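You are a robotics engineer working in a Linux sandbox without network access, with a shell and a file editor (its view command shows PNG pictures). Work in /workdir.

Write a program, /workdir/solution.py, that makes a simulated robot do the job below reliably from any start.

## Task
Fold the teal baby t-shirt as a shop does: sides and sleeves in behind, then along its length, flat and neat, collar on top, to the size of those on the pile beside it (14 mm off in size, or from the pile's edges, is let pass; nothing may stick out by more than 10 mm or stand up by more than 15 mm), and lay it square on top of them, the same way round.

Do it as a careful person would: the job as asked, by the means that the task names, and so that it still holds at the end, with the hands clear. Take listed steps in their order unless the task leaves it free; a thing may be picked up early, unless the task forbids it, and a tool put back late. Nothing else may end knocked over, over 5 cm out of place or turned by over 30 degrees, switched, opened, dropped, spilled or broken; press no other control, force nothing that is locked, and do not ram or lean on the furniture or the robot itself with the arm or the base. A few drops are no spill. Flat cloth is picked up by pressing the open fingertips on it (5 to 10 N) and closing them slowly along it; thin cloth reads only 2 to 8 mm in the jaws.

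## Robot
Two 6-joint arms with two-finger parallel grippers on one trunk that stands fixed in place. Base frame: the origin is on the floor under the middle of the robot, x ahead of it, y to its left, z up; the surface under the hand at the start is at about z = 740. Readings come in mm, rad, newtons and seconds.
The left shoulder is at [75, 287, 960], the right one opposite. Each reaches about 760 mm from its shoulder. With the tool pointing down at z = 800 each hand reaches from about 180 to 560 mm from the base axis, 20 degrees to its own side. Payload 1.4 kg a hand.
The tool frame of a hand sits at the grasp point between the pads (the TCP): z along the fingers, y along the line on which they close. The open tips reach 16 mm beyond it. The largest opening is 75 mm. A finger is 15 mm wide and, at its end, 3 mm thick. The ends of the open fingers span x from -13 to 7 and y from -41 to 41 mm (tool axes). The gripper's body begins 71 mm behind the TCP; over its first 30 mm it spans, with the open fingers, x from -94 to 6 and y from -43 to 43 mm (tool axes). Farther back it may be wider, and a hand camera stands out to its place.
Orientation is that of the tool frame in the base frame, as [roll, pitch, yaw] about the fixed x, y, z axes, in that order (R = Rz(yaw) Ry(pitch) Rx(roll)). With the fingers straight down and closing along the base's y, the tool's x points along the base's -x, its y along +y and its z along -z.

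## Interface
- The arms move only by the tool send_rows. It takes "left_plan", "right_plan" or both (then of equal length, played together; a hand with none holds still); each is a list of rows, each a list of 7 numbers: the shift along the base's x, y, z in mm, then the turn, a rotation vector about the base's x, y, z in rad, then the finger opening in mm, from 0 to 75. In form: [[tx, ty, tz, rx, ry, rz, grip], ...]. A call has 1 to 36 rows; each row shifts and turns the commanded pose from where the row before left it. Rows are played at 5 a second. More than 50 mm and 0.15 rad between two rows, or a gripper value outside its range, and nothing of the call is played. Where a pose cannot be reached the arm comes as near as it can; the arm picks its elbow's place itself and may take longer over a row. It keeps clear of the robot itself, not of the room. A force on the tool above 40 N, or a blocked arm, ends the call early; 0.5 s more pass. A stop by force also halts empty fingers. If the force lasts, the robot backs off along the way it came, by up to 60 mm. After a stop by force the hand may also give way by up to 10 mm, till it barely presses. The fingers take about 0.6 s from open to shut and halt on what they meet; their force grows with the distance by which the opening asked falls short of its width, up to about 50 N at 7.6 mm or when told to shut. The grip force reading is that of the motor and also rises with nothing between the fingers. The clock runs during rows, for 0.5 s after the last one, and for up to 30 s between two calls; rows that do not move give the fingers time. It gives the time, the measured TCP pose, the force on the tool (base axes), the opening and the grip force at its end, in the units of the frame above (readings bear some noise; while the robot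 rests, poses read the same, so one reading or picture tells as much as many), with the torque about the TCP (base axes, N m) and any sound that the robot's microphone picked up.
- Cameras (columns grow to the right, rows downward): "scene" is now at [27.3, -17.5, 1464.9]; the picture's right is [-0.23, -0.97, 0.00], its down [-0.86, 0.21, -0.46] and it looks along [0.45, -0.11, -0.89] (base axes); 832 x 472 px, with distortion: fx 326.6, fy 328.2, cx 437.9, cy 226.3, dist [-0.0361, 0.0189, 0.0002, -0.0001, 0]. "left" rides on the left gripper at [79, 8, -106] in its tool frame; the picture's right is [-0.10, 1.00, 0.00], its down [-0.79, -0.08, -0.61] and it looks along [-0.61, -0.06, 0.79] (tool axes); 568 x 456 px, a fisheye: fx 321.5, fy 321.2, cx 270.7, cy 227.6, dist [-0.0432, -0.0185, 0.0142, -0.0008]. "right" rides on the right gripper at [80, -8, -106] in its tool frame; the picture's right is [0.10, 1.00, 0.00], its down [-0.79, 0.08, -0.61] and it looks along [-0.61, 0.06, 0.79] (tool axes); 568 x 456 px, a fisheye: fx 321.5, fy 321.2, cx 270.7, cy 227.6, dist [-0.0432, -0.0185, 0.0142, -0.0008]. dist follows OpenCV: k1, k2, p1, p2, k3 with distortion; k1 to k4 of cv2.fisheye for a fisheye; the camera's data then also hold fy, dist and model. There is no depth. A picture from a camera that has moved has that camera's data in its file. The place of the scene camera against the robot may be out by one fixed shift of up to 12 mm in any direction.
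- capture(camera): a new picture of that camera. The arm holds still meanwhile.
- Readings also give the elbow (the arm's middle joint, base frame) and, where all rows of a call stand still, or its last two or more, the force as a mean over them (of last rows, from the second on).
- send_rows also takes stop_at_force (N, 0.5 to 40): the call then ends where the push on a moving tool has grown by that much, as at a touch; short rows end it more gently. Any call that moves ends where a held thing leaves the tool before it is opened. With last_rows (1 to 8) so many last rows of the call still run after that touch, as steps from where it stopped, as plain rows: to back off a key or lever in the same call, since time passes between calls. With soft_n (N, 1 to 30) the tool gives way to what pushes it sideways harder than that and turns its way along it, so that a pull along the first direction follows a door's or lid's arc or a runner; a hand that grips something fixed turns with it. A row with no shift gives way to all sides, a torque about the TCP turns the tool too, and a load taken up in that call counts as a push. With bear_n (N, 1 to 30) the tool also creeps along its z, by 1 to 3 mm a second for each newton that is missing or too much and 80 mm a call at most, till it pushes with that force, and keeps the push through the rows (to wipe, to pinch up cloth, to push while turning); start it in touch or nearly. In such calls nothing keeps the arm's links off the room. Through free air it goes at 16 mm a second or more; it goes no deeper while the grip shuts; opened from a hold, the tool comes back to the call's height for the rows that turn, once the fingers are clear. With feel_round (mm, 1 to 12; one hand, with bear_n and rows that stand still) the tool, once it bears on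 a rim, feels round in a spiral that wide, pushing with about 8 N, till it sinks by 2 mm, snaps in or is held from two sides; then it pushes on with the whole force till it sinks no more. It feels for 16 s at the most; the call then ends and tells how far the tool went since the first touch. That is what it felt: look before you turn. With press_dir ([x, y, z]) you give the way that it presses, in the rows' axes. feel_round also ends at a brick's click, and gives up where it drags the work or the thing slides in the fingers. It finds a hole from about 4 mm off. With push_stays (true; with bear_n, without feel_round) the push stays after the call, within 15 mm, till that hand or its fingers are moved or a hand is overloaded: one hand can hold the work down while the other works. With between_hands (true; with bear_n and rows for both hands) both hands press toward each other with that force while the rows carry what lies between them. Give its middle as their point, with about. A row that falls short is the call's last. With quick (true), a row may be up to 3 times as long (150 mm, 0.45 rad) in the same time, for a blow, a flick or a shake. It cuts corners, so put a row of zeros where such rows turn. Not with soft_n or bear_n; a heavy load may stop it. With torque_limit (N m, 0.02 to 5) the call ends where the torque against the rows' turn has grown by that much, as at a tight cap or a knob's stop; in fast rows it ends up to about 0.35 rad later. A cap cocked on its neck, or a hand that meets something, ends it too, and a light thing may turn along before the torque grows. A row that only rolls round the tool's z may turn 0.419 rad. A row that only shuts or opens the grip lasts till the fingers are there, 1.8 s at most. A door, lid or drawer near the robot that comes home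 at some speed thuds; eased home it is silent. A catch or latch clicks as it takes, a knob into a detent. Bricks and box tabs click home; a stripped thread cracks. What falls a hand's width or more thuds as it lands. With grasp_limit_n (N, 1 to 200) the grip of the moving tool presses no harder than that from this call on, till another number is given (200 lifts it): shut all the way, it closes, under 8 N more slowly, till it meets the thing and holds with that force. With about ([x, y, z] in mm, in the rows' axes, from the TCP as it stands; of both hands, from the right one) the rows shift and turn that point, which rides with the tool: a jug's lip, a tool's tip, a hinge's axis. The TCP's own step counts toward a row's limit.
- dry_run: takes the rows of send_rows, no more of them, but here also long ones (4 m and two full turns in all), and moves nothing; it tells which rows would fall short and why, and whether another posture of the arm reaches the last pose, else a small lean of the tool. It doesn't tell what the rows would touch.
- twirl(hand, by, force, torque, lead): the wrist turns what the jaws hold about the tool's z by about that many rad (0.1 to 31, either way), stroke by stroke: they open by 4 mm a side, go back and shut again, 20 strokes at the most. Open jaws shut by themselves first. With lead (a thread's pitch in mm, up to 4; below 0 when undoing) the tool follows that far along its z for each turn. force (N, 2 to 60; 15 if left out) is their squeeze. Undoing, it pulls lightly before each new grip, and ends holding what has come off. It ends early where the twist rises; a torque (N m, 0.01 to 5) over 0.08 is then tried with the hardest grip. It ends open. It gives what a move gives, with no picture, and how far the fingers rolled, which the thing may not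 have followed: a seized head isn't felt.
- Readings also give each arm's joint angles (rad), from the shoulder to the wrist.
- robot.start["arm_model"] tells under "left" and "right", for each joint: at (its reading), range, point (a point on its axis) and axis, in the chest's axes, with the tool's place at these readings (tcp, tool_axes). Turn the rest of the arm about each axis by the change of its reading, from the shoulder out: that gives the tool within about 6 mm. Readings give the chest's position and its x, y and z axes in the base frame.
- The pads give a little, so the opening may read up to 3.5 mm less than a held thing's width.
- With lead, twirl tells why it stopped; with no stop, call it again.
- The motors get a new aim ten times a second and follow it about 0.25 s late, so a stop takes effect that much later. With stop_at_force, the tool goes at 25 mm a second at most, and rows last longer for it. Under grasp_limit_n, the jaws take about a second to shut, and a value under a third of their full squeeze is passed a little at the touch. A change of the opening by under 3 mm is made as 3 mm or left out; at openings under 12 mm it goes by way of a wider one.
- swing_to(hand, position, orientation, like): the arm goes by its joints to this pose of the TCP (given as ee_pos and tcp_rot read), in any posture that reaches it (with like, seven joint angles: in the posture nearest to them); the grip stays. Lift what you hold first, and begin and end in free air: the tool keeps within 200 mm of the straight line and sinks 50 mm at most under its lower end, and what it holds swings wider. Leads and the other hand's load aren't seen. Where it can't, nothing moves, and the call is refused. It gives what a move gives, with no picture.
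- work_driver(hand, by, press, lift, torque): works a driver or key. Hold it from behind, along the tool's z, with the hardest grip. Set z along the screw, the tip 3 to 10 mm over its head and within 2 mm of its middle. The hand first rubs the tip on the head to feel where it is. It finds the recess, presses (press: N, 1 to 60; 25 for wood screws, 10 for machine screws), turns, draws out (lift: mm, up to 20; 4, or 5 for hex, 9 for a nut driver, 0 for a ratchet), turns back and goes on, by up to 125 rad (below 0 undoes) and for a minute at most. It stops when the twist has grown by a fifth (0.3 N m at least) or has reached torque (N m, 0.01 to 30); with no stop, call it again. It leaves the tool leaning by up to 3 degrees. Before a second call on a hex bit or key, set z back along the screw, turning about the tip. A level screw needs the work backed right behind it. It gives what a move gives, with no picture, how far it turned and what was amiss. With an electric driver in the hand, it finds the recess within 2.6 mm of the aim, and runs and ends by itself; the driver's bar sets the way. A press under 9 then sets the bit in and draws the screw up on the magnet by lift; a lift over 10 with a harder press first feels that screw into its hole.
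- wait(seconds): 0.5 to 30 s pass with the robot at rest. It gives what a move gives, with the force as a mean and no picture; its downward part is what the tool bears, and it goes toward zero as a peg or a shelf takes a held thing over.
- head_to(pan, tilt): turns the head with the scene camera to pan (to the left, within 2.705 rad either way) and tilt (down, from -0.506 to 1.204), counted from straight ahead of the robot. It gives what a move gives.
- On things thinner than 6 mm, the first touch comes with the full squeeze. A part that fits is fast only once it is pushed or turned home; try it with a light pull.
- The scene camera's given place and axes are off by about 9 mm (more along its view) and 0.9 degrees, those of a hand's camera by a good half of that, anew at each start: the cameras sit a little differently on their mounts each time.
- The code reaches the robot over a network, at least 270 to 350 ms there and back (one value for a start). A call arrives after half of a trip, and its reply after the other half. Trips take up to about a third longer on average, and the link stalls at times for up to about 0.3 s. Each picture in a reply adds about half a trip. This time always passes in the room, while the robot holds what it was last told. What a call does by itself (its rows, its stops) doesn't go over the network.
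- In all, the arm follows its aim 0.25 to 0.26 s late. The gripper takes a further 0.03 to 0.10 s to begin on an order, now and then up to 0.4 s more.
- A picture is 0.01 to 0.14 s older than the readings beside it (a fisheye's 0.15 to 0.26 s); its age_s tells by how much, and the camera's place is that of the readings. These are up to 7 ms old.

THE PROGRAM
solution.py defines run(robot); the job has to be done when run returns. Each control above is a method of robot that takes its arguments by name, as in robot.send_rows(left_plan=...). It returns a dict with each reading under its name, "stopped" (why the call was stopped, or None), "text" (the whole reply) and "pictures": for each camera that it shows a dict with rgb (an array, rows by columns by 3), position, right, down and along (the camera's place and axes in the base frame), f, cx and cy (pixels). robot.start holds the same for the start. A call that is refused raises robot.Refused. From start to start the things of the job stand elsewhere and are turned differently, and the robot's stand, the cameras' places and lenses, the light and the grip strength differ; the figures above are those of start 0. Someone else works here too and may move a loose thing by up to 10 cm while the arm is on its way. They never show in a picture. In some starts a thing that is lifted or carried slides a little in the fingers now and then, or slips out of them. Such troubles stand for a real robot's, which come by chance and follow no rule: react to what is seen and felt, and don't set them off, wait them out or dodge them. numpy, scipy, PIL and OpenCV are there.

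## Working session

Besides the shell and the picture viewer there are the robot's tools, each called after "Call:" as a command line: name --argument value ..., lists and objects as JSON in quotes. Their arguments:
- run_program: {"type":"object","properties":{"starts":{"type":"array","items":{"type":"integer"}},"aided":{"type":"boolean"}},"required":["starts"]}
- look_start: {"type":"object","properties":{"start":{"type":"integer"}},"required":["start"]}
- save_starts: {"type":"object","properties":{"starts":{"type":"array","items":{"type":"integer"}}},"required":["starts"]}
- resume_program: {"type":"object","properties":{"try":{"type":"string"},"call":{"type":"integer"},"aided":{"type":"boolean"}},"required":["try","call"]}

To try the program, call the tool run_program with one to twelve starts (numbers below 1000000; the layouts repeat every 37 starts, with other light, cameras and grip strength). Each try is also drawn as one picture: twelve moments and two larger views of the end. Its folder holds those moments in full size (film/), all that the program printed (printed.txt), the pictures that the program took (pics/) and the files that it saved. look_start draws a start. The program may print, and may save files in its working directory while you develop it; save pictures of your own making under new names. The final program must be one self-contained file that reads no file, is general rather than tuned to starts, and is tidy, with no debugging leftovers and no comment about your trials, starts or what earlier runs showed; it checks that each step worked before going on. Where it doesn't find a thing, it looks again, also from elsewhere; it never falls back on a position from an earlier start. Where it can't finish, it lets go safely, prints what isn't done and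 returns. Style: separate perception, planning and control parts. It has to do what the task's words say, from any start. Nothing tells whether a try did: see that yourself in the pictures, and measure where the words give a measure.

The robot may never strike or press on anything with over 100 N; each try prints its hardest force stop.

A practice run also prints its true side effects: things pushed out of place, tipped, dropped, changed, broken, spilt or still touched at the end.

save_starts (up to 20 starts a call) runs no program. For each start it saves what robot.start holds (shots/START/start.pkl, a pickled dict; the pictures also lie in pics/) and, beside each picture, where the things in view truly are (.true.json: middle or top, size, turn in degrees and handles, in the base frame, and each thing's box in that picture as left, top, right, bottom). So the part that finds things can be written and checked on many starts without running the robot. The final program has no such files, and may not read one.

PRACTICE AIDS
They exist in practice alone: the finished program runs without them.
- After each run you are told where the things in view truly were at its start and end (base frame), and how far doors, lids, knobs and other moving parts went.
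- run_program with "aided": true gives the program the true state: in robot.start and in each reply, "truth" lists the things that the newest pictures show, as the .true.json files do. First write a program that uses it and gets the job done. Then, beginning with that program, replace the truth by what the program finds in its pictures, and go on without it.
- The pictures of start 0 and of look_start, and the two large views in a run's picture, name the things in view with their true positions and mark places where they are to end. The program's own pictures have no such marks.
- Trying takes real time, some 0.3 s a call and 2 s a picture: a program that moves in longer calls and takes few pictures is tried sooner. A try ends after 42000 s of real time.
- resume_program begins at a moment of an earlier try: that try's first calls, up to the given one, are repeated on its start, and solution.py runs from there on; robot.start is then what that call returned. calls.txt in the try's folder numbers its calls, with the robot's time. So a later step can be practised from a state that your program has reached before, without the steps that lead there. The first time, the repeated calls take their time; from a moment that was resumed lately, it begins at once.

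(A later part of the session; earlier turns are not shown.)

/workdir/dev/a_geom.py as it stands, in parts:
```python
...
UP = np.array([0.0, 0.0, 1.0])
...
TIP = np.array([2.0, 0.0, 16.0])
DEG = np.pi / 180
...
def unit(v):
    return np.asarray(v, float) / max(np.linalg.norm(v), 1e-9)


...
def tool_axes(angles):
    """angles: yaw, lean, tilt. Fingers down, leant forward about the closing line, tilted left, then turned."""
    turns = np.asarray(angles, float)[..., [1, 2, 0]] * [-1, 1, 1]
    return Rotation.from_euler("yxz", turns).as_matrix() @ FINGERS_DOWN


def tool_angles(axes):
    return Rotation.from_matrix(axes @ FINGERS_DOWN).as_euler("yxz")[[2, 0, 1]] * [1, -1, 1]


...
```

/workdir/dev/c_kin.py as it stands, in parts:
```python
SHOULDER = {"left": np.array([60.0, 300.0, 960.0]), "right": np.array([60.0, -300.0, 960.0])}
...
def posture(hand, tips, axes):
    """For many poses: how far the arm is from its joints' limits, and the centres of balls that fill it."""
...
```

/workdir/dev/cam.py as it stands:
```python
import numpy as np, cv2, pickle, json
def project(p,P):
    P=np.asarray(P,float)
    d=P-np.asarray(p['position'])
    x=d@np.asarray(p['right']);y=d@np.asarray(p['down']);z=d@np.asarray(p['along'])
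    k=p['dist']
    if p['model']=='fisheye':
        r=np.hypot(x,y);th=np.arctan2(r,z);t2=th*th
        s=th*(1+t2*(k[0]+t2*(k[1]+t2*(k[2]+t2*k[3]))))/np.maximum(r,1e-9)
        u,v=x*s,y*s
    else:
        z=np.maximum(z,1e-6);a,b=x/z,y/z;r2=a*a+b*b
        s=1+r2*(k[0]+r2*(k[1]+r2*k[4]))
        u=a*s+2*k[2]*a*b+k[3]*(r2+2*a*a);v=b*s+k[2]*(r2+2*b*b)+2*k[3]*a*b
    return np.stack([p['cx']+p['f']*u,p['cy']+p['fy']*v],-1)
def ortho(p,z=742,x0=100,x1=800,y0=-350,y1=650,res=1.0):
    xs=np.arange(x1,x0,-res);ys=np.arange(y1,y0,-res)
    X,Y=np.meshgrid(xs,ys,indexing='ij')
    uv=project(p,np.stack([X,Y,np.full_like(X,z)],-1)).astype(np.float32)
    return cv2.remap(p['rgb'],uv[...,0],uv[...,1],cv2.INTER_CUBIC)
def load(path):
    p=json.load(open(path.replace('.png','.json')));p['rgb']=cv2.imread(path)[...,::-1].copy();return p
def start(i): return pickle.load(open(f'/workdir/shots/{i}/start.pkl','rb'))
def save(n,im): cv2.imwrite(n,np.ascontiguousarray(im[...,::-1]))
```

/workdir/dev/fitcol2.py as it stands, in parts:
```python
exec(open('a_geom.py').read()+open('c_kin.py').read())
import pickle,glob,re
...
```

Call:
run_program --starts '[0,36,14,15,13,12,24,25]' --aided true

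```text
start 0: the program ran to its end; ended at 46 s after 31 calls; force stops 0; side effects: none; picture: runs/007_start0/film.png
truly, at the start (base frame, mm): teal baby t-shirt middle [453.0, -36.0, 742.0], its own corners (two of the hem, then the upper outer ends) [[268.0, -168.0, 742.0], [273.0, 101.0, 745.0], [544.0, 171.0, 743.0], [537.0, -247.0, 743.0]], the middle of its top edge [613.0, -39.0, 742.0], 100% lying open; larder left door middle [398.0, -525.0, 998.0], turned to 0.0 degrees (shut 0.0, open 98.0); folded yellow baby t-shirt middle [490.0, 307.0, 770.0], turned -97.0 degrees; folded white baby t-shirt middle [487.0, 304.0, 750.0], turned -100.0 degrees
truly, at the end (base frame, mm): teal baby t-shirt middle [446.0, -37.0, 747.0], its own corners (two of the hem, then the upper outer ends) [[293.0, -149.0, 748.0], [272.0, 5.0, 753.0], [533.0, -60.0, 766.0], [519.0, 2.0, 754.0]], the middle of its top edge [605.0, -43.0, 742.0], 59% lying open; larder left door middle [398.0, -525.0, 998.0], turned to 0.0 degrees (shut 0.0, open 98.0); folded yellow baby t-shirt middle [490.0, 307.0, 770.0], turned -97.0 degrees; folded white baby t-shirt middle [487.0, 304.0, 750.0], turned -100.0 degrees
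truly, parts that move: larder left door turns from 0 (shut) to 98 (open) degrees: 0 at the start, 0 to 0 on the way, 0 at the end

start 36: the program crashed; ended at 8 s after 4 calls; force stops 0; side effects: larder ldoor is still touched; picture: runs/007_start36/film.png
truly, at the start (base frame, mm): teal baby t-shirt middle [455.0, 48.0, 742.0], its own corners (two of the hem, then the upper outer ends) [[272.0, -86.0, 742.0], [273.0, 183.0, 745.0], [543.0, 257.0, 743.0], [542.0, -162.0, 743.0]], the middle of its top edge [615.0, 47.0, 742.0], 100% lying open; folded yellow baby t-shirt middle [430.0, 385.0, 770.0], turned -86.0 degrees; folded white baby t-shirt middle [428.0, 389.0, 750.0], turned -89.0 degrees; larder left door middle [348.0, -425.0, 998.0], turned to 0.0 degrees (shut 0.0, open 98.0)
truly, at the end (base frame, mm): teal baby t-shirt middle [455.0, 48.0, 742.0], its own corners (two of the hem, then the upper outer ends) [[272.0, -86.0, 742.0], [273.0, 183.0, 745.0], [543.0, 257.0, 743.0], [542.0, -162.0, 743.0]], the middle of its top edge [615.0, 47.0, 742.0], 100% lying open; larder left door middle [348.0, -425.0, 998.0], turned to 0.0 degrees (shut 0.0, open 98.0)
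truly, parts that move: larder left door turns from 0 (shut) to 98 (open) degrees: 0 at the start, 0 to 0 on the way, 0 at the end
Traceback (most recent call last):
  File "solution.py", line 410, in run
    r = fold(arms, {h: job('cuff'), g: job('hem')}, F)
  File "solution.py", line 373, in fold
    must(arms.play({a: way[a] + [P[a].moved([0, 0, 18]) if a in jobs else PARK[a]] for a in HANDS}))
    ~~~~^^^^^^^^^^^^^^^^^^^^^^^^^^^^^^^^^^^^^^^^^^^^^^^^^^^^^^^^^^^^^^^^^^^^^^^^^^^^^^^^^^^^^^^^^^^^
  File "solution.py", line 343, in must
    raise Trouble('stopped')
<run_path>.Trouble: stopped

start 14: the program ran to its end; ended at 67 s after 43 calls; force stops 0; side effects: none; picture: runs/007_start14/film.png
truly, at the start (base frame, mm): teal baby t-shirt middle [460.0, -58.0, 742.0], its own corners (two of the hem, then the upper outer ends) [[295.0, -214.0, 742.0], [263.0, 54.0, 745.0], [521.0, 160.0, 743.0], [572.0, -255.0, 743.0]], the middle of its top edge [619.0, -38.0, 742.0], 100% lying open; folded yellow baby t-shirt middle [468.0, 322.0, 770.0], turned -79.0 degrees; folded white baby t-shirt middle [465.0, 330.0, 750.0], turned -81.0 degrees; larder left door middle [398.0, -525.0, 998.0], turned to 0.0 degrees (shut 0.0, open 98.0)
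truly, at the end (base frame, mm): teal baby t-shirt middle [454.0, -56.0, 746.0], its own corners (two of the hem, then the upper outer ends) [[286.0, -135.0, 750.0], [274.0, -25.0, 751.0], [542.0, -57.0, 760.0], [526.0, -18.0, 751.0]], the middle of its top edge [613.0, -37.0, 742.0], 62% lying open; folded yellow baby t-shirt middle [468.0, 322.0, 770.0], turned -79.0 degrees; folded white baby t-shirt middle [465.0, 330.0, 750.0], turned -81.0 degrees; larder left door middle [398.0, -525.0, 998.0], turned to 0.0 degrees (shut 0.0, open 98.0)
truly, parts that move: larder left door turns from 0 (shut) to 98 (open) degrees: 0 at the start, 0 to 0 on the way, 0 at the end

start 15: the program ran to its end; ended at 70 s after 43 calls; force stops 0; side effects: none; picture: runs/007_start15/film.png
truly, at the start (base frame, mm): teal baby t-shirt middle [456.0, -61.0, 742.0], its own corners (two of the hem, then the upper outer ends) [[265.0, -184.0, 742.0], [283.0, 85.0, 745.0], [557.0, 141.0, 743.0], [529.0, -276.0, 743.0]], the middle of its top edge [616.0, -72.0, 742.0], 100% lying open; folded yellow baby t-shirt middle [485.0, 287.0, 770.0], turned -83.0 degrees; folded white baby t-shirt middle [483.0, 293.0, 750.0], turned -86.0 degrees; larder left door middle [398.0, -525.0, 998.0], turned to 0.0 degrees (shut 0.0, open 98.0)
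truly, at the end (base frame, mm): teal baby t-shirt middle [454.0, -49.0, 747.0], its own corners (two of the hem, then the upper outer ends) [[267.0, -92.0, 750.0], [285.0, 4.0, 759.0], [543.0, -68.0, 757.0], [528.0, -15.0, 754.0]], the middle of its top edge [612.0, -71.0, 742.0], 60% lying open; larder left door middle [398.0, -525.0, 998.0], turned to 0.0 degrees (shut 0.0, open 98.0); folded yellow baby t-shirt middle [485.0, 287.0, 770.0], turned -83.0 degrees; folded white baby t-shirt middle [483.0, 293.0, 750.0], turned -86.0 degrees
truly, parts that move: larder left door turns from 0 (shut) to 98 (open) degrees: 0 at the start, 0 to 0 on the way, 0 at the end

start 13: the program ran to its end; ended at 71 s after 43 calls; force stops 0; side effects: none; picture: runs/007_start13/film.png
truly, at the start (base frame, mm): teal baby t-shirt middle [462.0, -11.0, 742.0], its own corners (two of the hem, then the upper outer ends) [[267.0, -126.0, 742.0], [294.0, 142.0, 745.0], [570.0, 189.0, 743.0], [528.0, -227.0, 743.0]], the middle of its top edge [622.0, -27.0, 742.0], 100% lying open; larder left door middle [348.0, -475.0, 998.0], turned to 0.0 degrees (shut 0.0, open 98.0); folded yellow baby t-shirt middle [383.0, 371.0, 770.0], turned -88.0 degrees; folded white baby t-shirt middle [379.0, 374.0, 750.0], turned -91.0 degrees
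truly, at the end (base frame, mm): teal baby t-shirt middle [451.0, -11.0, 747.0], its own corners (two of the hem, then the upper outer ends) [[264.0, -56.0, 753.0], [281.0, 55.0, 747.0], [535.0, -29.0, 771.0], [529.0, 15.0, 752.0]], the middle of its top edge [609.0, -20.0, 742.0], 59% lying open; folded yellow baby t-shirt middle [383.0, 371.0, 770.0], turned -88.0 degrees; larder left door middle [348.0, -475.0, 998.0], turned to 0.0 degrees (shut 0.0, open 98.0); folded white baby t-shirt middle [379.0, 374.0, 750.0], turned -91.0 degrees
truly, parts that move: larder left door turns from 0 (shut) to 98 (open) degrees: 0 at the start, 0 to 0 on the way, 0 at the end

start 12: the program crashed; ended at 23 s after 14 calls; force stops 0; side effects: none; picture: runs/007_start12/film.png
truly, at the start (base frame, mm): teal baby t-shirt middle [466.0, 46.0, 742.0], its own corners (two of the hem, then the upper outer ends) [[294.0, -102.0, 742.0], [274.0, 167.0, 745.0], [537.0, 261.0, 743.0], [569.0, -156.0, 743.0]], the middle of its top edge [626.0, 58.0, 742.0], 100% lying open; folded yellow baby t-shirt middle [349.0, 367.0, 770.0], turned -68.0 degrees; folded white baby t-shirt middle [345.0, 374.0, 750.0], turned -70.0 degrees; larder left door middle [348.0, -425.0, 998.0], turned to 0.0 degrees (shut 0.0, open 98.0)
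truly, at the end (base frame, mm): teal baby t-shirt middle [460.0, 40.0, 742.0], its own corners (two of the hem, then the upper outer ends) [[295.0, -101.0, 742.0], [267.0, 157.0, 744.0], [529.0, 256.0, 743.0], [566.0, -160.0, 743.0]], the middle of its top edge [621.0, 55.0, 742.0], 100% lying open; folded yellow baby t-shirt middle [349.0, 367.0, 770.0], turned -68.0 degrees; folded white baby t-shirt middle [345.0, 374.0, 750.0], turned -70.0 degrees; larder left door middle [348.0, -425.0, 998.0], turned to 0.0 degrees (shut 0.0, open 98.0)
truly, parts that move: larder left door turns from 0 (shut) to 98 (open) degrees: 0 at the start, 0 to 0 on the way, 0 at the end
Traceback (most recent call last):
  File "solution.py", line 413, in run
    r = fold(arms, {h: job('hem' if mode == 'cuff' else 'cuff')}, F)
  File "solution.py", line 373, in fold
    must(arms.play({a: way[a] + [P[a].moved([0, 0, 18]) if a in jobs else PARK[a]] for a in HANDS}))
    ~~~~^^^^^^^^^^^^^^^^^^^^^^^^^^^^^^^^^^^^^^^^^^^^^^^^^^^^^^^^^^^^^^^^^^^^^^^^^^^^^^^^^^^^^^^^^^^^
  File "solution.py", line 343, in must
    raise Trouble('stopped')
<run_path>.Trouble: stopped

start 24: the program ran to its end; ended at 72 s after 43 calls; force stops 0; side effects: none; picture: runs/007_start24/film.png
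truly, at the start (base frame, mm): teal baby t-shirt middle [488.0, 102.0, 742.0], its own corners (two of the hem, then the upper outer ends) [[295.0, -18.0, 742.0], [317.0, 250.0, 745.0], [592.0, 303.0, 743.0], [559.0, -114.0, 743.0]], the middle of its top edge [648.0, 89.0, 742.0], 100% lying open; larder left door middle [448.0, -375.0, 998.0], turned to 0.0 degrees (shut 0.0, open 98.0); folded yellow baby t-shirt middle [457.0, 469.0, 770.0], turned -84.0 degrees; folded white baby t-shirt middle [455.0, 475.0, 750.0], turned -86.0 degrees
truly, at the end (base frame, mm): teal baby t-shirt middle [483.0, 96.0, 746.0], its own corners (two of the hem, then the upper outer ends) [[300.0, 49.0, 749.0], [314.0, 153.0, 758.0], [562.0, 61.0, 761.0], [566.0, 117.0, 746.0]], the middle of its top edge [643.0, 86.0, 742.0], 60% lying open; larder left door middle [448.0, -375.0, 998.0], turned to 0.0 degrees (shut 0.0, open 98.0); folded yellow baby t-shirt middle [457.0, 469.0, 770.0], turned -84.0 degrees; folded white baby t-shirt middle [455.0, 475.0, 750.0], turned -86.0 degrees
truly, parts that move: larder left door turns from 0 (shut) to 98 (open) degrees: 0 at the start, 0 to 0 on the way, 0 at the end

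start 25: the program ran to its end; ended at 47 s after 31 calls; force stops 0; side effects: none; picture: runs/007_start25/film.png
truly, at the start (base frame, mm): teal baby t-shirt middle [511.0, -9.0, 742.0], its own corners (two of the hem, then the upper outer ends) [[327.0, -142.0, 742.0], [330.0, 127.0, 745.0], [601.0, 199.0, 743.0], [596.0, -219.0, 743.0]], the middle of its top edge [671.0, -11.0, 742.0], 100% lying open; folded yellow baby t-shirt middle [399.0, 333.0, 770.0], turned -70.0 degrees; folded white baby t-shirt middle [395.0, 340.0, 750.0], turned -73.0 degrees; larder left door middle [398.0, -475.0, 998.0], turned to 0.0 degrees (shut 0.0, open 98.0)
truly, at the end (base frame, mm): teal baby t-shirt middle [501.0, -12.0, 748.0], its own corners (two of the hem, then the upper outer ends) [[333.0, -41.0, 754.0], [344.0, 15.0, 771.0], [590.0, 23.0, 753.0], [590.0, 13.0, 745.0]], the middle of its top edge [656.0, -12.0, 742.0], 55% lying open; folded yellow baby t-shirt middle [399.0, 333.0, 770.0], turned -70.0 degrees; folded white baby t-shirt middle [395.0, 340.0, 750.0], turned -73.0 degrees; larder left door middle [398.0, -475.0, 998.0], turned to 0.0 degrees (shut 0.0, open 98.0)
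truly, parts that move: larder left door turns from 0 (shut) to 98 (open) degrees: 0 at the start, 0 to 0 on the way, 0 at the end
```

```bash
cd /workdir/dev; cat > show.py <<'E'
"""show.py RUN PATTERN [starts] : mosaics of snapshots"""
import sys,glob
from cam import *
def snaps(run,s,pat): return sorted(glob.glob(f'/workdir/runs/{run}_start{s}/snap_*{pat}*.pkl'))
def L(f): return pickle.load(open(f,'rb'))
def teal(x):
    for t in x.get('truth') or []:
        if 'teal' in t['name']: return t
def gam(im,g=.75): return (255*(im/255.)**g).astype(np.uint8)
def lab(im,t):
    im=np.ascontiguousarray(im);cv2.putText(im,t,(3,14),0,.5,(255,255,255),1,cv2.LINE_AA);return im
def top(f,w=300,h=420,res=1.2,c=None,z=745):
    x=L(f);c=c if c is not None else teal(x)['centre']
    return lab(gam(ortho(x['pic'],z,c[0]-h/2-10,c[0]+h/2-10,c[1]-w/2,c[1]+w/2,res)),f.split('start',1)[1].replace('/snap','')[:-10])
def hand(f,crop=(90,400,110,470),s=1):
    im=L(f)['pic']['rgb'][::-1,::-1][crop[0]:crop[1],crop[2]:crop[3]]
    return lab(gam(cv2.resize(im,None,fx=s,fy=s,interpolation=cv2.INTER_AREA)),f.split('start',1)[1].replace('/snap','')[:-4])
def mosaic(rows,name='/workdir/dev/m.png'):
    H=[max(i.shape[0] for i in r) for r in rows if r];rows=[r for r in rows if r];W=max(sum(i.shape[1] for i in r) for r in rows)
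    M=np.zeros((sum(H),W,3),np.uint8);y=0
    for r,h in zip(rows,H):
        x=0
        for i in r: M[y:y+i.shape[0],x:x+i.shape[1]]=i;x+=i.shape[1]
        y+=h
    save(name,M)
E
python3 -c "
from show import *
T=lambda s:[top(f,340,420,1.45) for f in snaps('007',s,'folded')]
mosaic([T(0)+T(25)+T(12),T(14)+T(13)[1:],T(15)+T(24)[1:]])
"; cd ../runs; tail -3 007_start36/log.txt | cut -c1-330; tail -2 007_start12/log.txt | cut -c1-330; head -12 007_start0/log.txt | cut -c1-200; tail -qn3 007_start{0,14,24}/log.txt | grep ' w' | cut -c1-20
```

```text
   route spare 2 rFurn 0/15
 t7.9 w26 n16 |l tip [280 -63 793] err [ 0.7 19.3 31.9] r[-1 0 2] F [ 2 -4 -0] op 35.0 |r tip [ 493 -146 795] err [-23.9 -1.4 33.9] r[-0 -2 -1] F [-1 0 -3] op 35.0 stopped in row 15 (right hand): the arm was blocked; the commanded pose is now the measured one
      ['the right forearm leant on something, up to 19 N', 'stops so far: 1', 'stopped in row 15 (right hand): the arm was blocked; the commanded pose is now the measured one']
 t22.4 w281 n14 |l tip [266 420 964] err [ 1.2 -0.5 -1.3] r[ 0 -0 0] F [-1 0 0] op 39.9 |r tip [ 532 -144 780] err [ 1.2 0.3 18.6] r[ 0 -1 -0] F [ 5 2 -1] op 35.1 stopped in row 13 (right hand): the arm was blocked; the commanded pose is now the measured one
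      ['the right forearm leant on something, up to 14 N', 'stops so far: 1', 'stopped in row 13 (right hand): the arm was blocked; the commanded pose is now the measured one']
two 14
 t4.2 w12 n10 |l tip [264 418 965] err [-1.3 -1.9 0.3] r[0 0 0] F [-2 -2 -2] op 40.0 |r tip [ 230 -250 965] err [-0  0.5 0.1] r[ 0 0 -0] F [2 2 3] op 40.0 
fold spare 6.4 {'right': (array([-16.,   7.,   0.]), array([-1., 10.,  8.])), 'left': (array([-27.,   8.,   0.]), array([ -4.,   6., -22.]))}
   route spare -1 lReach 16/17
 t9.5 w30 n18 |l tip [ 274 -167 763] err [-0.5 0.8 1.8] r[-0 0 0] F [ 2 -5 -0] op 27.1 |r tip [ 501 -231 764] err [-1.2 1.3 2.8] r[0 0 0] F [-6 -1 2] op 27.1 
 t12.5 w77 n7 bear_n,press_dir |r tip [ 501 -231 740] err [-1.1 1.7 -2.9] r[0 0 0] F [-4 0 9] op 26.8 |l tip [ 274 -167 746] err [-0.8 0.7 2.6] r[-0 0 0] F [-1 1 9] op 27.1 
 t16.0 w199 n7 bear_n,press_dir |r tip [ 503 -223 740] err [-2.7 -0.8 -2.7] r[-0 0 0] F [ 2 -0 10] op 2.0 |l tip [ 278 -160 746] err [-1.4 -2.4 2.7] r[-1 1 0] F [ 2 -6 9] op 0.0 
 t19.8 w306 n11 |r tip [509 -24 758] err [-1.2 -0.5 1.4] r[-0 -0 -0] F [ 1 -0 2] op 2.0 |l tip [282 -80 757] err [-0.4 0.4 -1.1] r[ 0 -0 0] F [-1 0 2] op 0.0 
   route spare 0 HH 1/15
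 t25.4 w392 n20 |r tip [ 232 -249 966] err [1.8 0.9 1.5] r[ 0 -0 0] F [2 1 2] op 39.6 |l tip [266 421 962] err [ 0.9 1.3 -3.3] r[-0 -0 0] F [-4 -3 -2] op 40.0 
   TRUE  {'centre': [450, -22, 745], 'top_z': 766, 'own_corners': [[297, -154, 750], [271, 93, 744], [544, 161, 743], [525, 1, 759]], 'lies_open': 0.81, 'neck': [609, -51, 742]}
   TRUE pile [490.0, 307.0, 770.0] -97.0
 t45.8 w764 n21 |l t
 t66.6 w1071 n19 |l 
 t71.6 w1123 n14 |l 
```

View /workdir/dev/m.png

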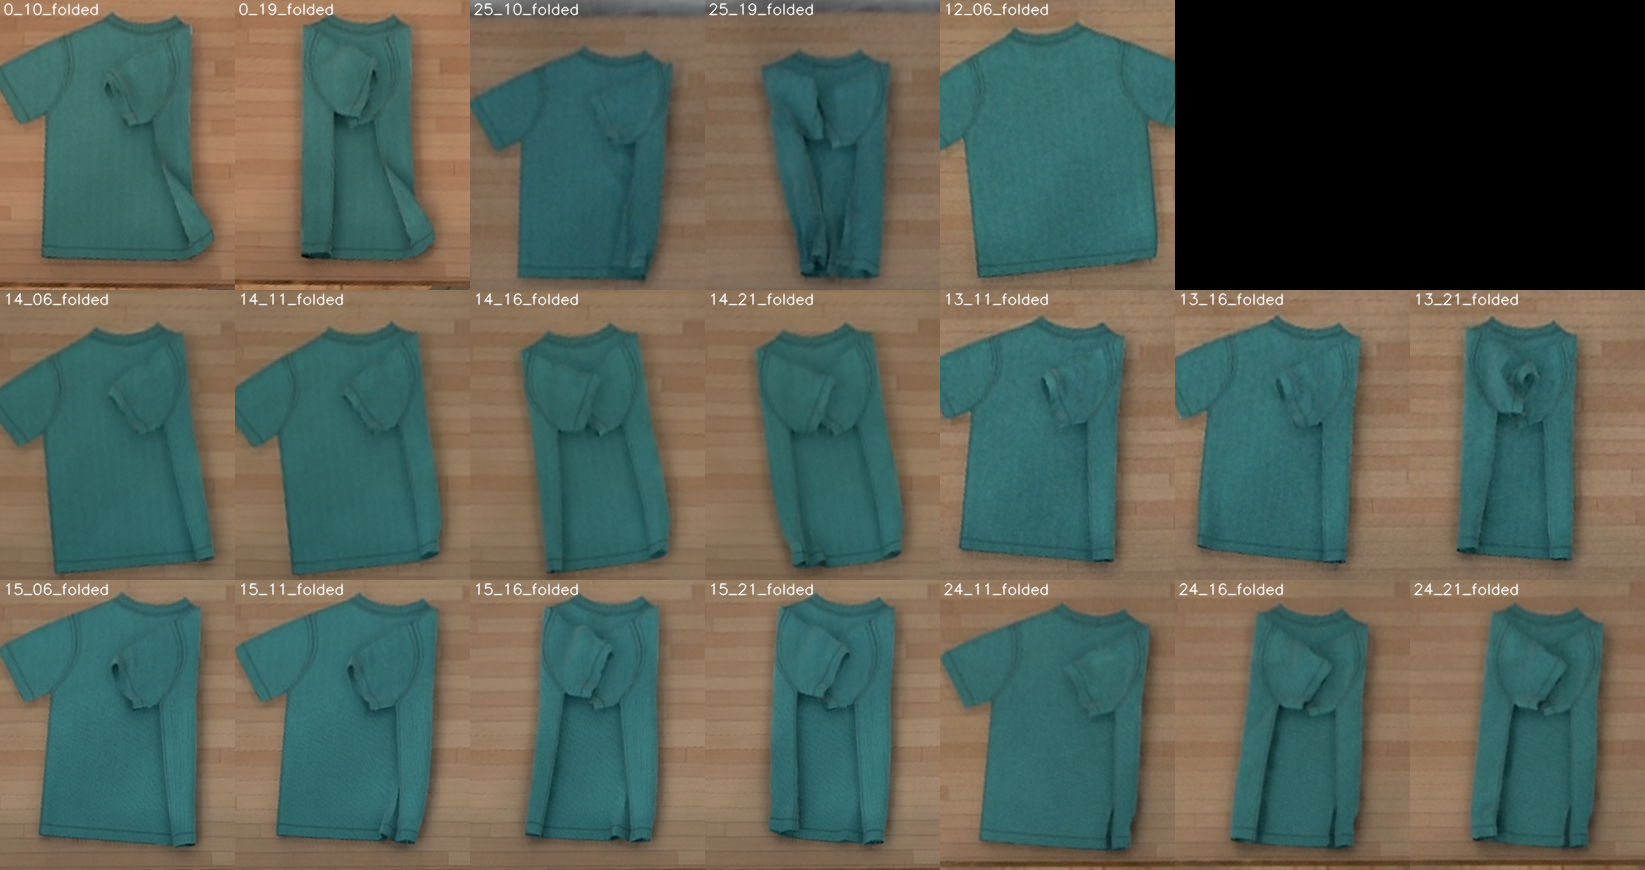

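```bash
cd /workdir/dev; cat > t.py <<'E'
exec(open('a_geom.py').read()+open('c_kin.py').read())
from show import *
np.set_printoptions(precision=0,suppress=True,linewidth=150)
def rep(tip,ang,pv):
    s,b=posture('right',np.array([tip],float),tool_axes(np.array([ang])));b=b[0]
    out=unit((b[9]-SHOULDER['right'])*[1,1,0]);ac=np.cross(UP,out);c=np.array([pv[0],pv[1],0])-SHOULDER['right']
    print('corner along %.0f across %.0f'%(c@out,c@ac),'elbow r %.0f wrist r %.0f'%((b[3]-SHOULDER['right'])@out,(b[8]-SHOULDER['right'])@out),b[3],b[8])
import re
for s,tip in ((12,(532,-144,780)),(36,(493,-146,795))):
    l=[x for x in open(f'../runs/007_start{s}/log.txt') if 'fold spare' in x][-1];a=np.array(eval(re.search(r"'right': \(array\((\[.*?\])",l).group(1)))*DEG
    print(a/DEG);rep(tip,a,(341,-274))
for s,pv in((24,(441,-224)),(13,(341,-324))):
  for f in snaps('007',s,'press_right')[:2]:
    r=L(f)['reading'];R=Rotation.from_euler('xyz',r['right_tcp_rot']).as_matrix();rep(r['right_ee_pos']+R@TIP,tool_angles(R),pv)
f=snaps('007',12,'start')[0];p=L(f)['pic']
a=cv2.imread('../runs/007_start12/film/'+sorted(__import__('os').listdir('../runs/007_start12/film'))[-1])[...,::-1]
o=[lab(gam(ortho(p,z,100,700,-550,-50,1.4)),str(z)) for z in (740,1100)]
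for i in o: cv2.drawMarker(i,(int((274-50)/1.4),int((700-341)/1.4)),(255,0,0))
mosaic([[gam(a[:,250:])]+o])
E
python3 t.py
```

```text
[-11.  21.   0.]
corner along 273 across -70 elbow r 221 wrist r 455 [ 268. -226. 1132.] [ 488. -147. 1037.]
[10. 15.  0.]
corner along 273 across -70 elbow r 204 wrist r 438 [ 252. -231. 1149.] [ 472. -153. 1055.]
corner along 380 across -82 elbow r 258 wrist r 501 [ 297. -197. 1074.] [ 519. -101. 1005.]
corner along 310 across -234 elbow r 216 wrist r 430 [ 204. -139. 1137.] [ 346.   22. 1004.]
corner along 230 across -164 elbow r 144 wrist r 303 [ 184. -227. 1193.] [ 321. -146.  998.]
corner along 273 across -72 elbow r 236 wrist r 462 [ 292. -260. 1112.] [ 515. -221. 1001.]
```

View /workdir/dev/m.png

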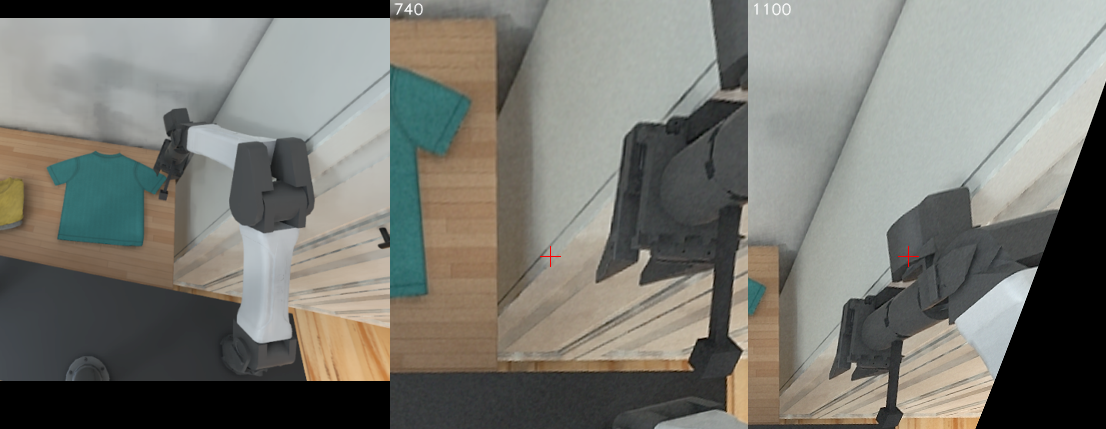

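```bash
cd /workdir/dev; python3 -c "
from show import *
rows=[]
for s,ns in ((14,(2,3,4,5)),(15,(12,13,14,15)),(24,(2,3,4,5)),(24,(12,13,14,15))):
    rows.append([hand(snaps('007',s,'%02d_'%n)[0],(130,380,120,470),1) for n in ns])
mosaic(rows)
"; cd ../runs; for s in 14 15 24 13; do echo $s; grep -A0 'bear_n' 007_start$s/log.txt | sed 's/bear_n,press_dir//' | cut -c1-90 | awk 'NR%2==0'; grep TRUE 007_start$s/log.txt | grep -o "top_z': [0-9]*" | tr '\n' ' '; done
```

```text
14
 t12.7 w153 n7  |r tip [ 537 -238 741] err [-1.5 -4.1 -2.3] r[-0 0 0] F [-8 -2 9] op 2.3 
 t25.3 w365 n7  |r tip [ 292 -154 743] err [-0.3 -2.3 0.2] r[ 0 -0 0] F [ 2 -2 10] op 26.8
--
 t42.2 w676 n7  |l tip [493 125 741] err [-2.1 2.7 -1.9] r[-0 1 -0] F [-6 4 8] op 1.5 
 t57.2 w903 n7  |l tip [274 -10 745] err [-0.6 -0.3 2 ] r[-0 1 -0] F [-1 2 10] op 27.2 
top_z': 762 top_z': 762 top_z': 763 top_z': 765 15
 t13.0 w157 n7  |r tip [ 500 -245 741] err [-1.8 -2.5 -2.3] r[-0 0 1] F [-5 -3 8] op 2.4 
 t26.5 w380 n7  |r tip [ 274 -108 745] err [ 0.5 -0.8 1.7] r[-0 -0 0] F [4 1 8] op 34.8 
--
 t44.4 w696 n7  |l tip [527 108 743] err [-2.9 3.6 0.3] r[ 0 0 -0] F [-7 4 8] op 1.5 
 t59.8 w896 n7  |l tip [288 26 743] err [-0 -0.2 -0.2] r[-1 0 0] F [ 2 -1 9] op 35.1 
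top_z': 764 top_z': 763 top_z': 763 top_z': 765 24
 t13.1 w165 n7  |r tip [529 -86 744] err [-1 -2.7 0.5] r[-0 0 0] F [-6 -4 9] op 1.6 
 t28.2 w396 n7  |r tip [305 37 747] err [-1.1 -1.2 3.8] r[ 0 0 -0] F [ 3 2 10] op 30.4 
--
 t47.7 w750 n7  |l tip [556 271 742] err [-1.8 3.3 -1.4] r[ 0 0 -0] F [-8 2 8] op 2.9 
 t62.3 w984 n7  |l tip [315 162 744] err [-1.7 0.5 0.6] r[-0 1 -0] F [ 1 -0 10] op 30.7 
top_z': 760 top_z': 760 top_z': 770 top_z': 770 13
 t12.2 w183 n7  |r tip [ 279 -121 742] err [-0.3 -4.2 -1.4] r[-0 1 0] F [-1 -4 10] op 0.0 
 t25.0 w294 n7  |r tip [ 497 -212 741] err [ 2  1.1 -1.6] r[ 0 -0 1] F [ 0 -0 9] op 27.5 
--
 t44.9 w645 n7  |l tip [297 123 742] err [-3.3 2.7 -1.3] r[ 0 1 -0] F [-2 3 9] op 1.5 
 t58.6 w810 n7  |l tip [522 169 741] err [-1.7 -2.4 -1.6] r[-0 0 -0] F [ 6 -1 9] op 26.8 
top_z': 749 top_z': 764 top_z': 764 top_z': 772 
```

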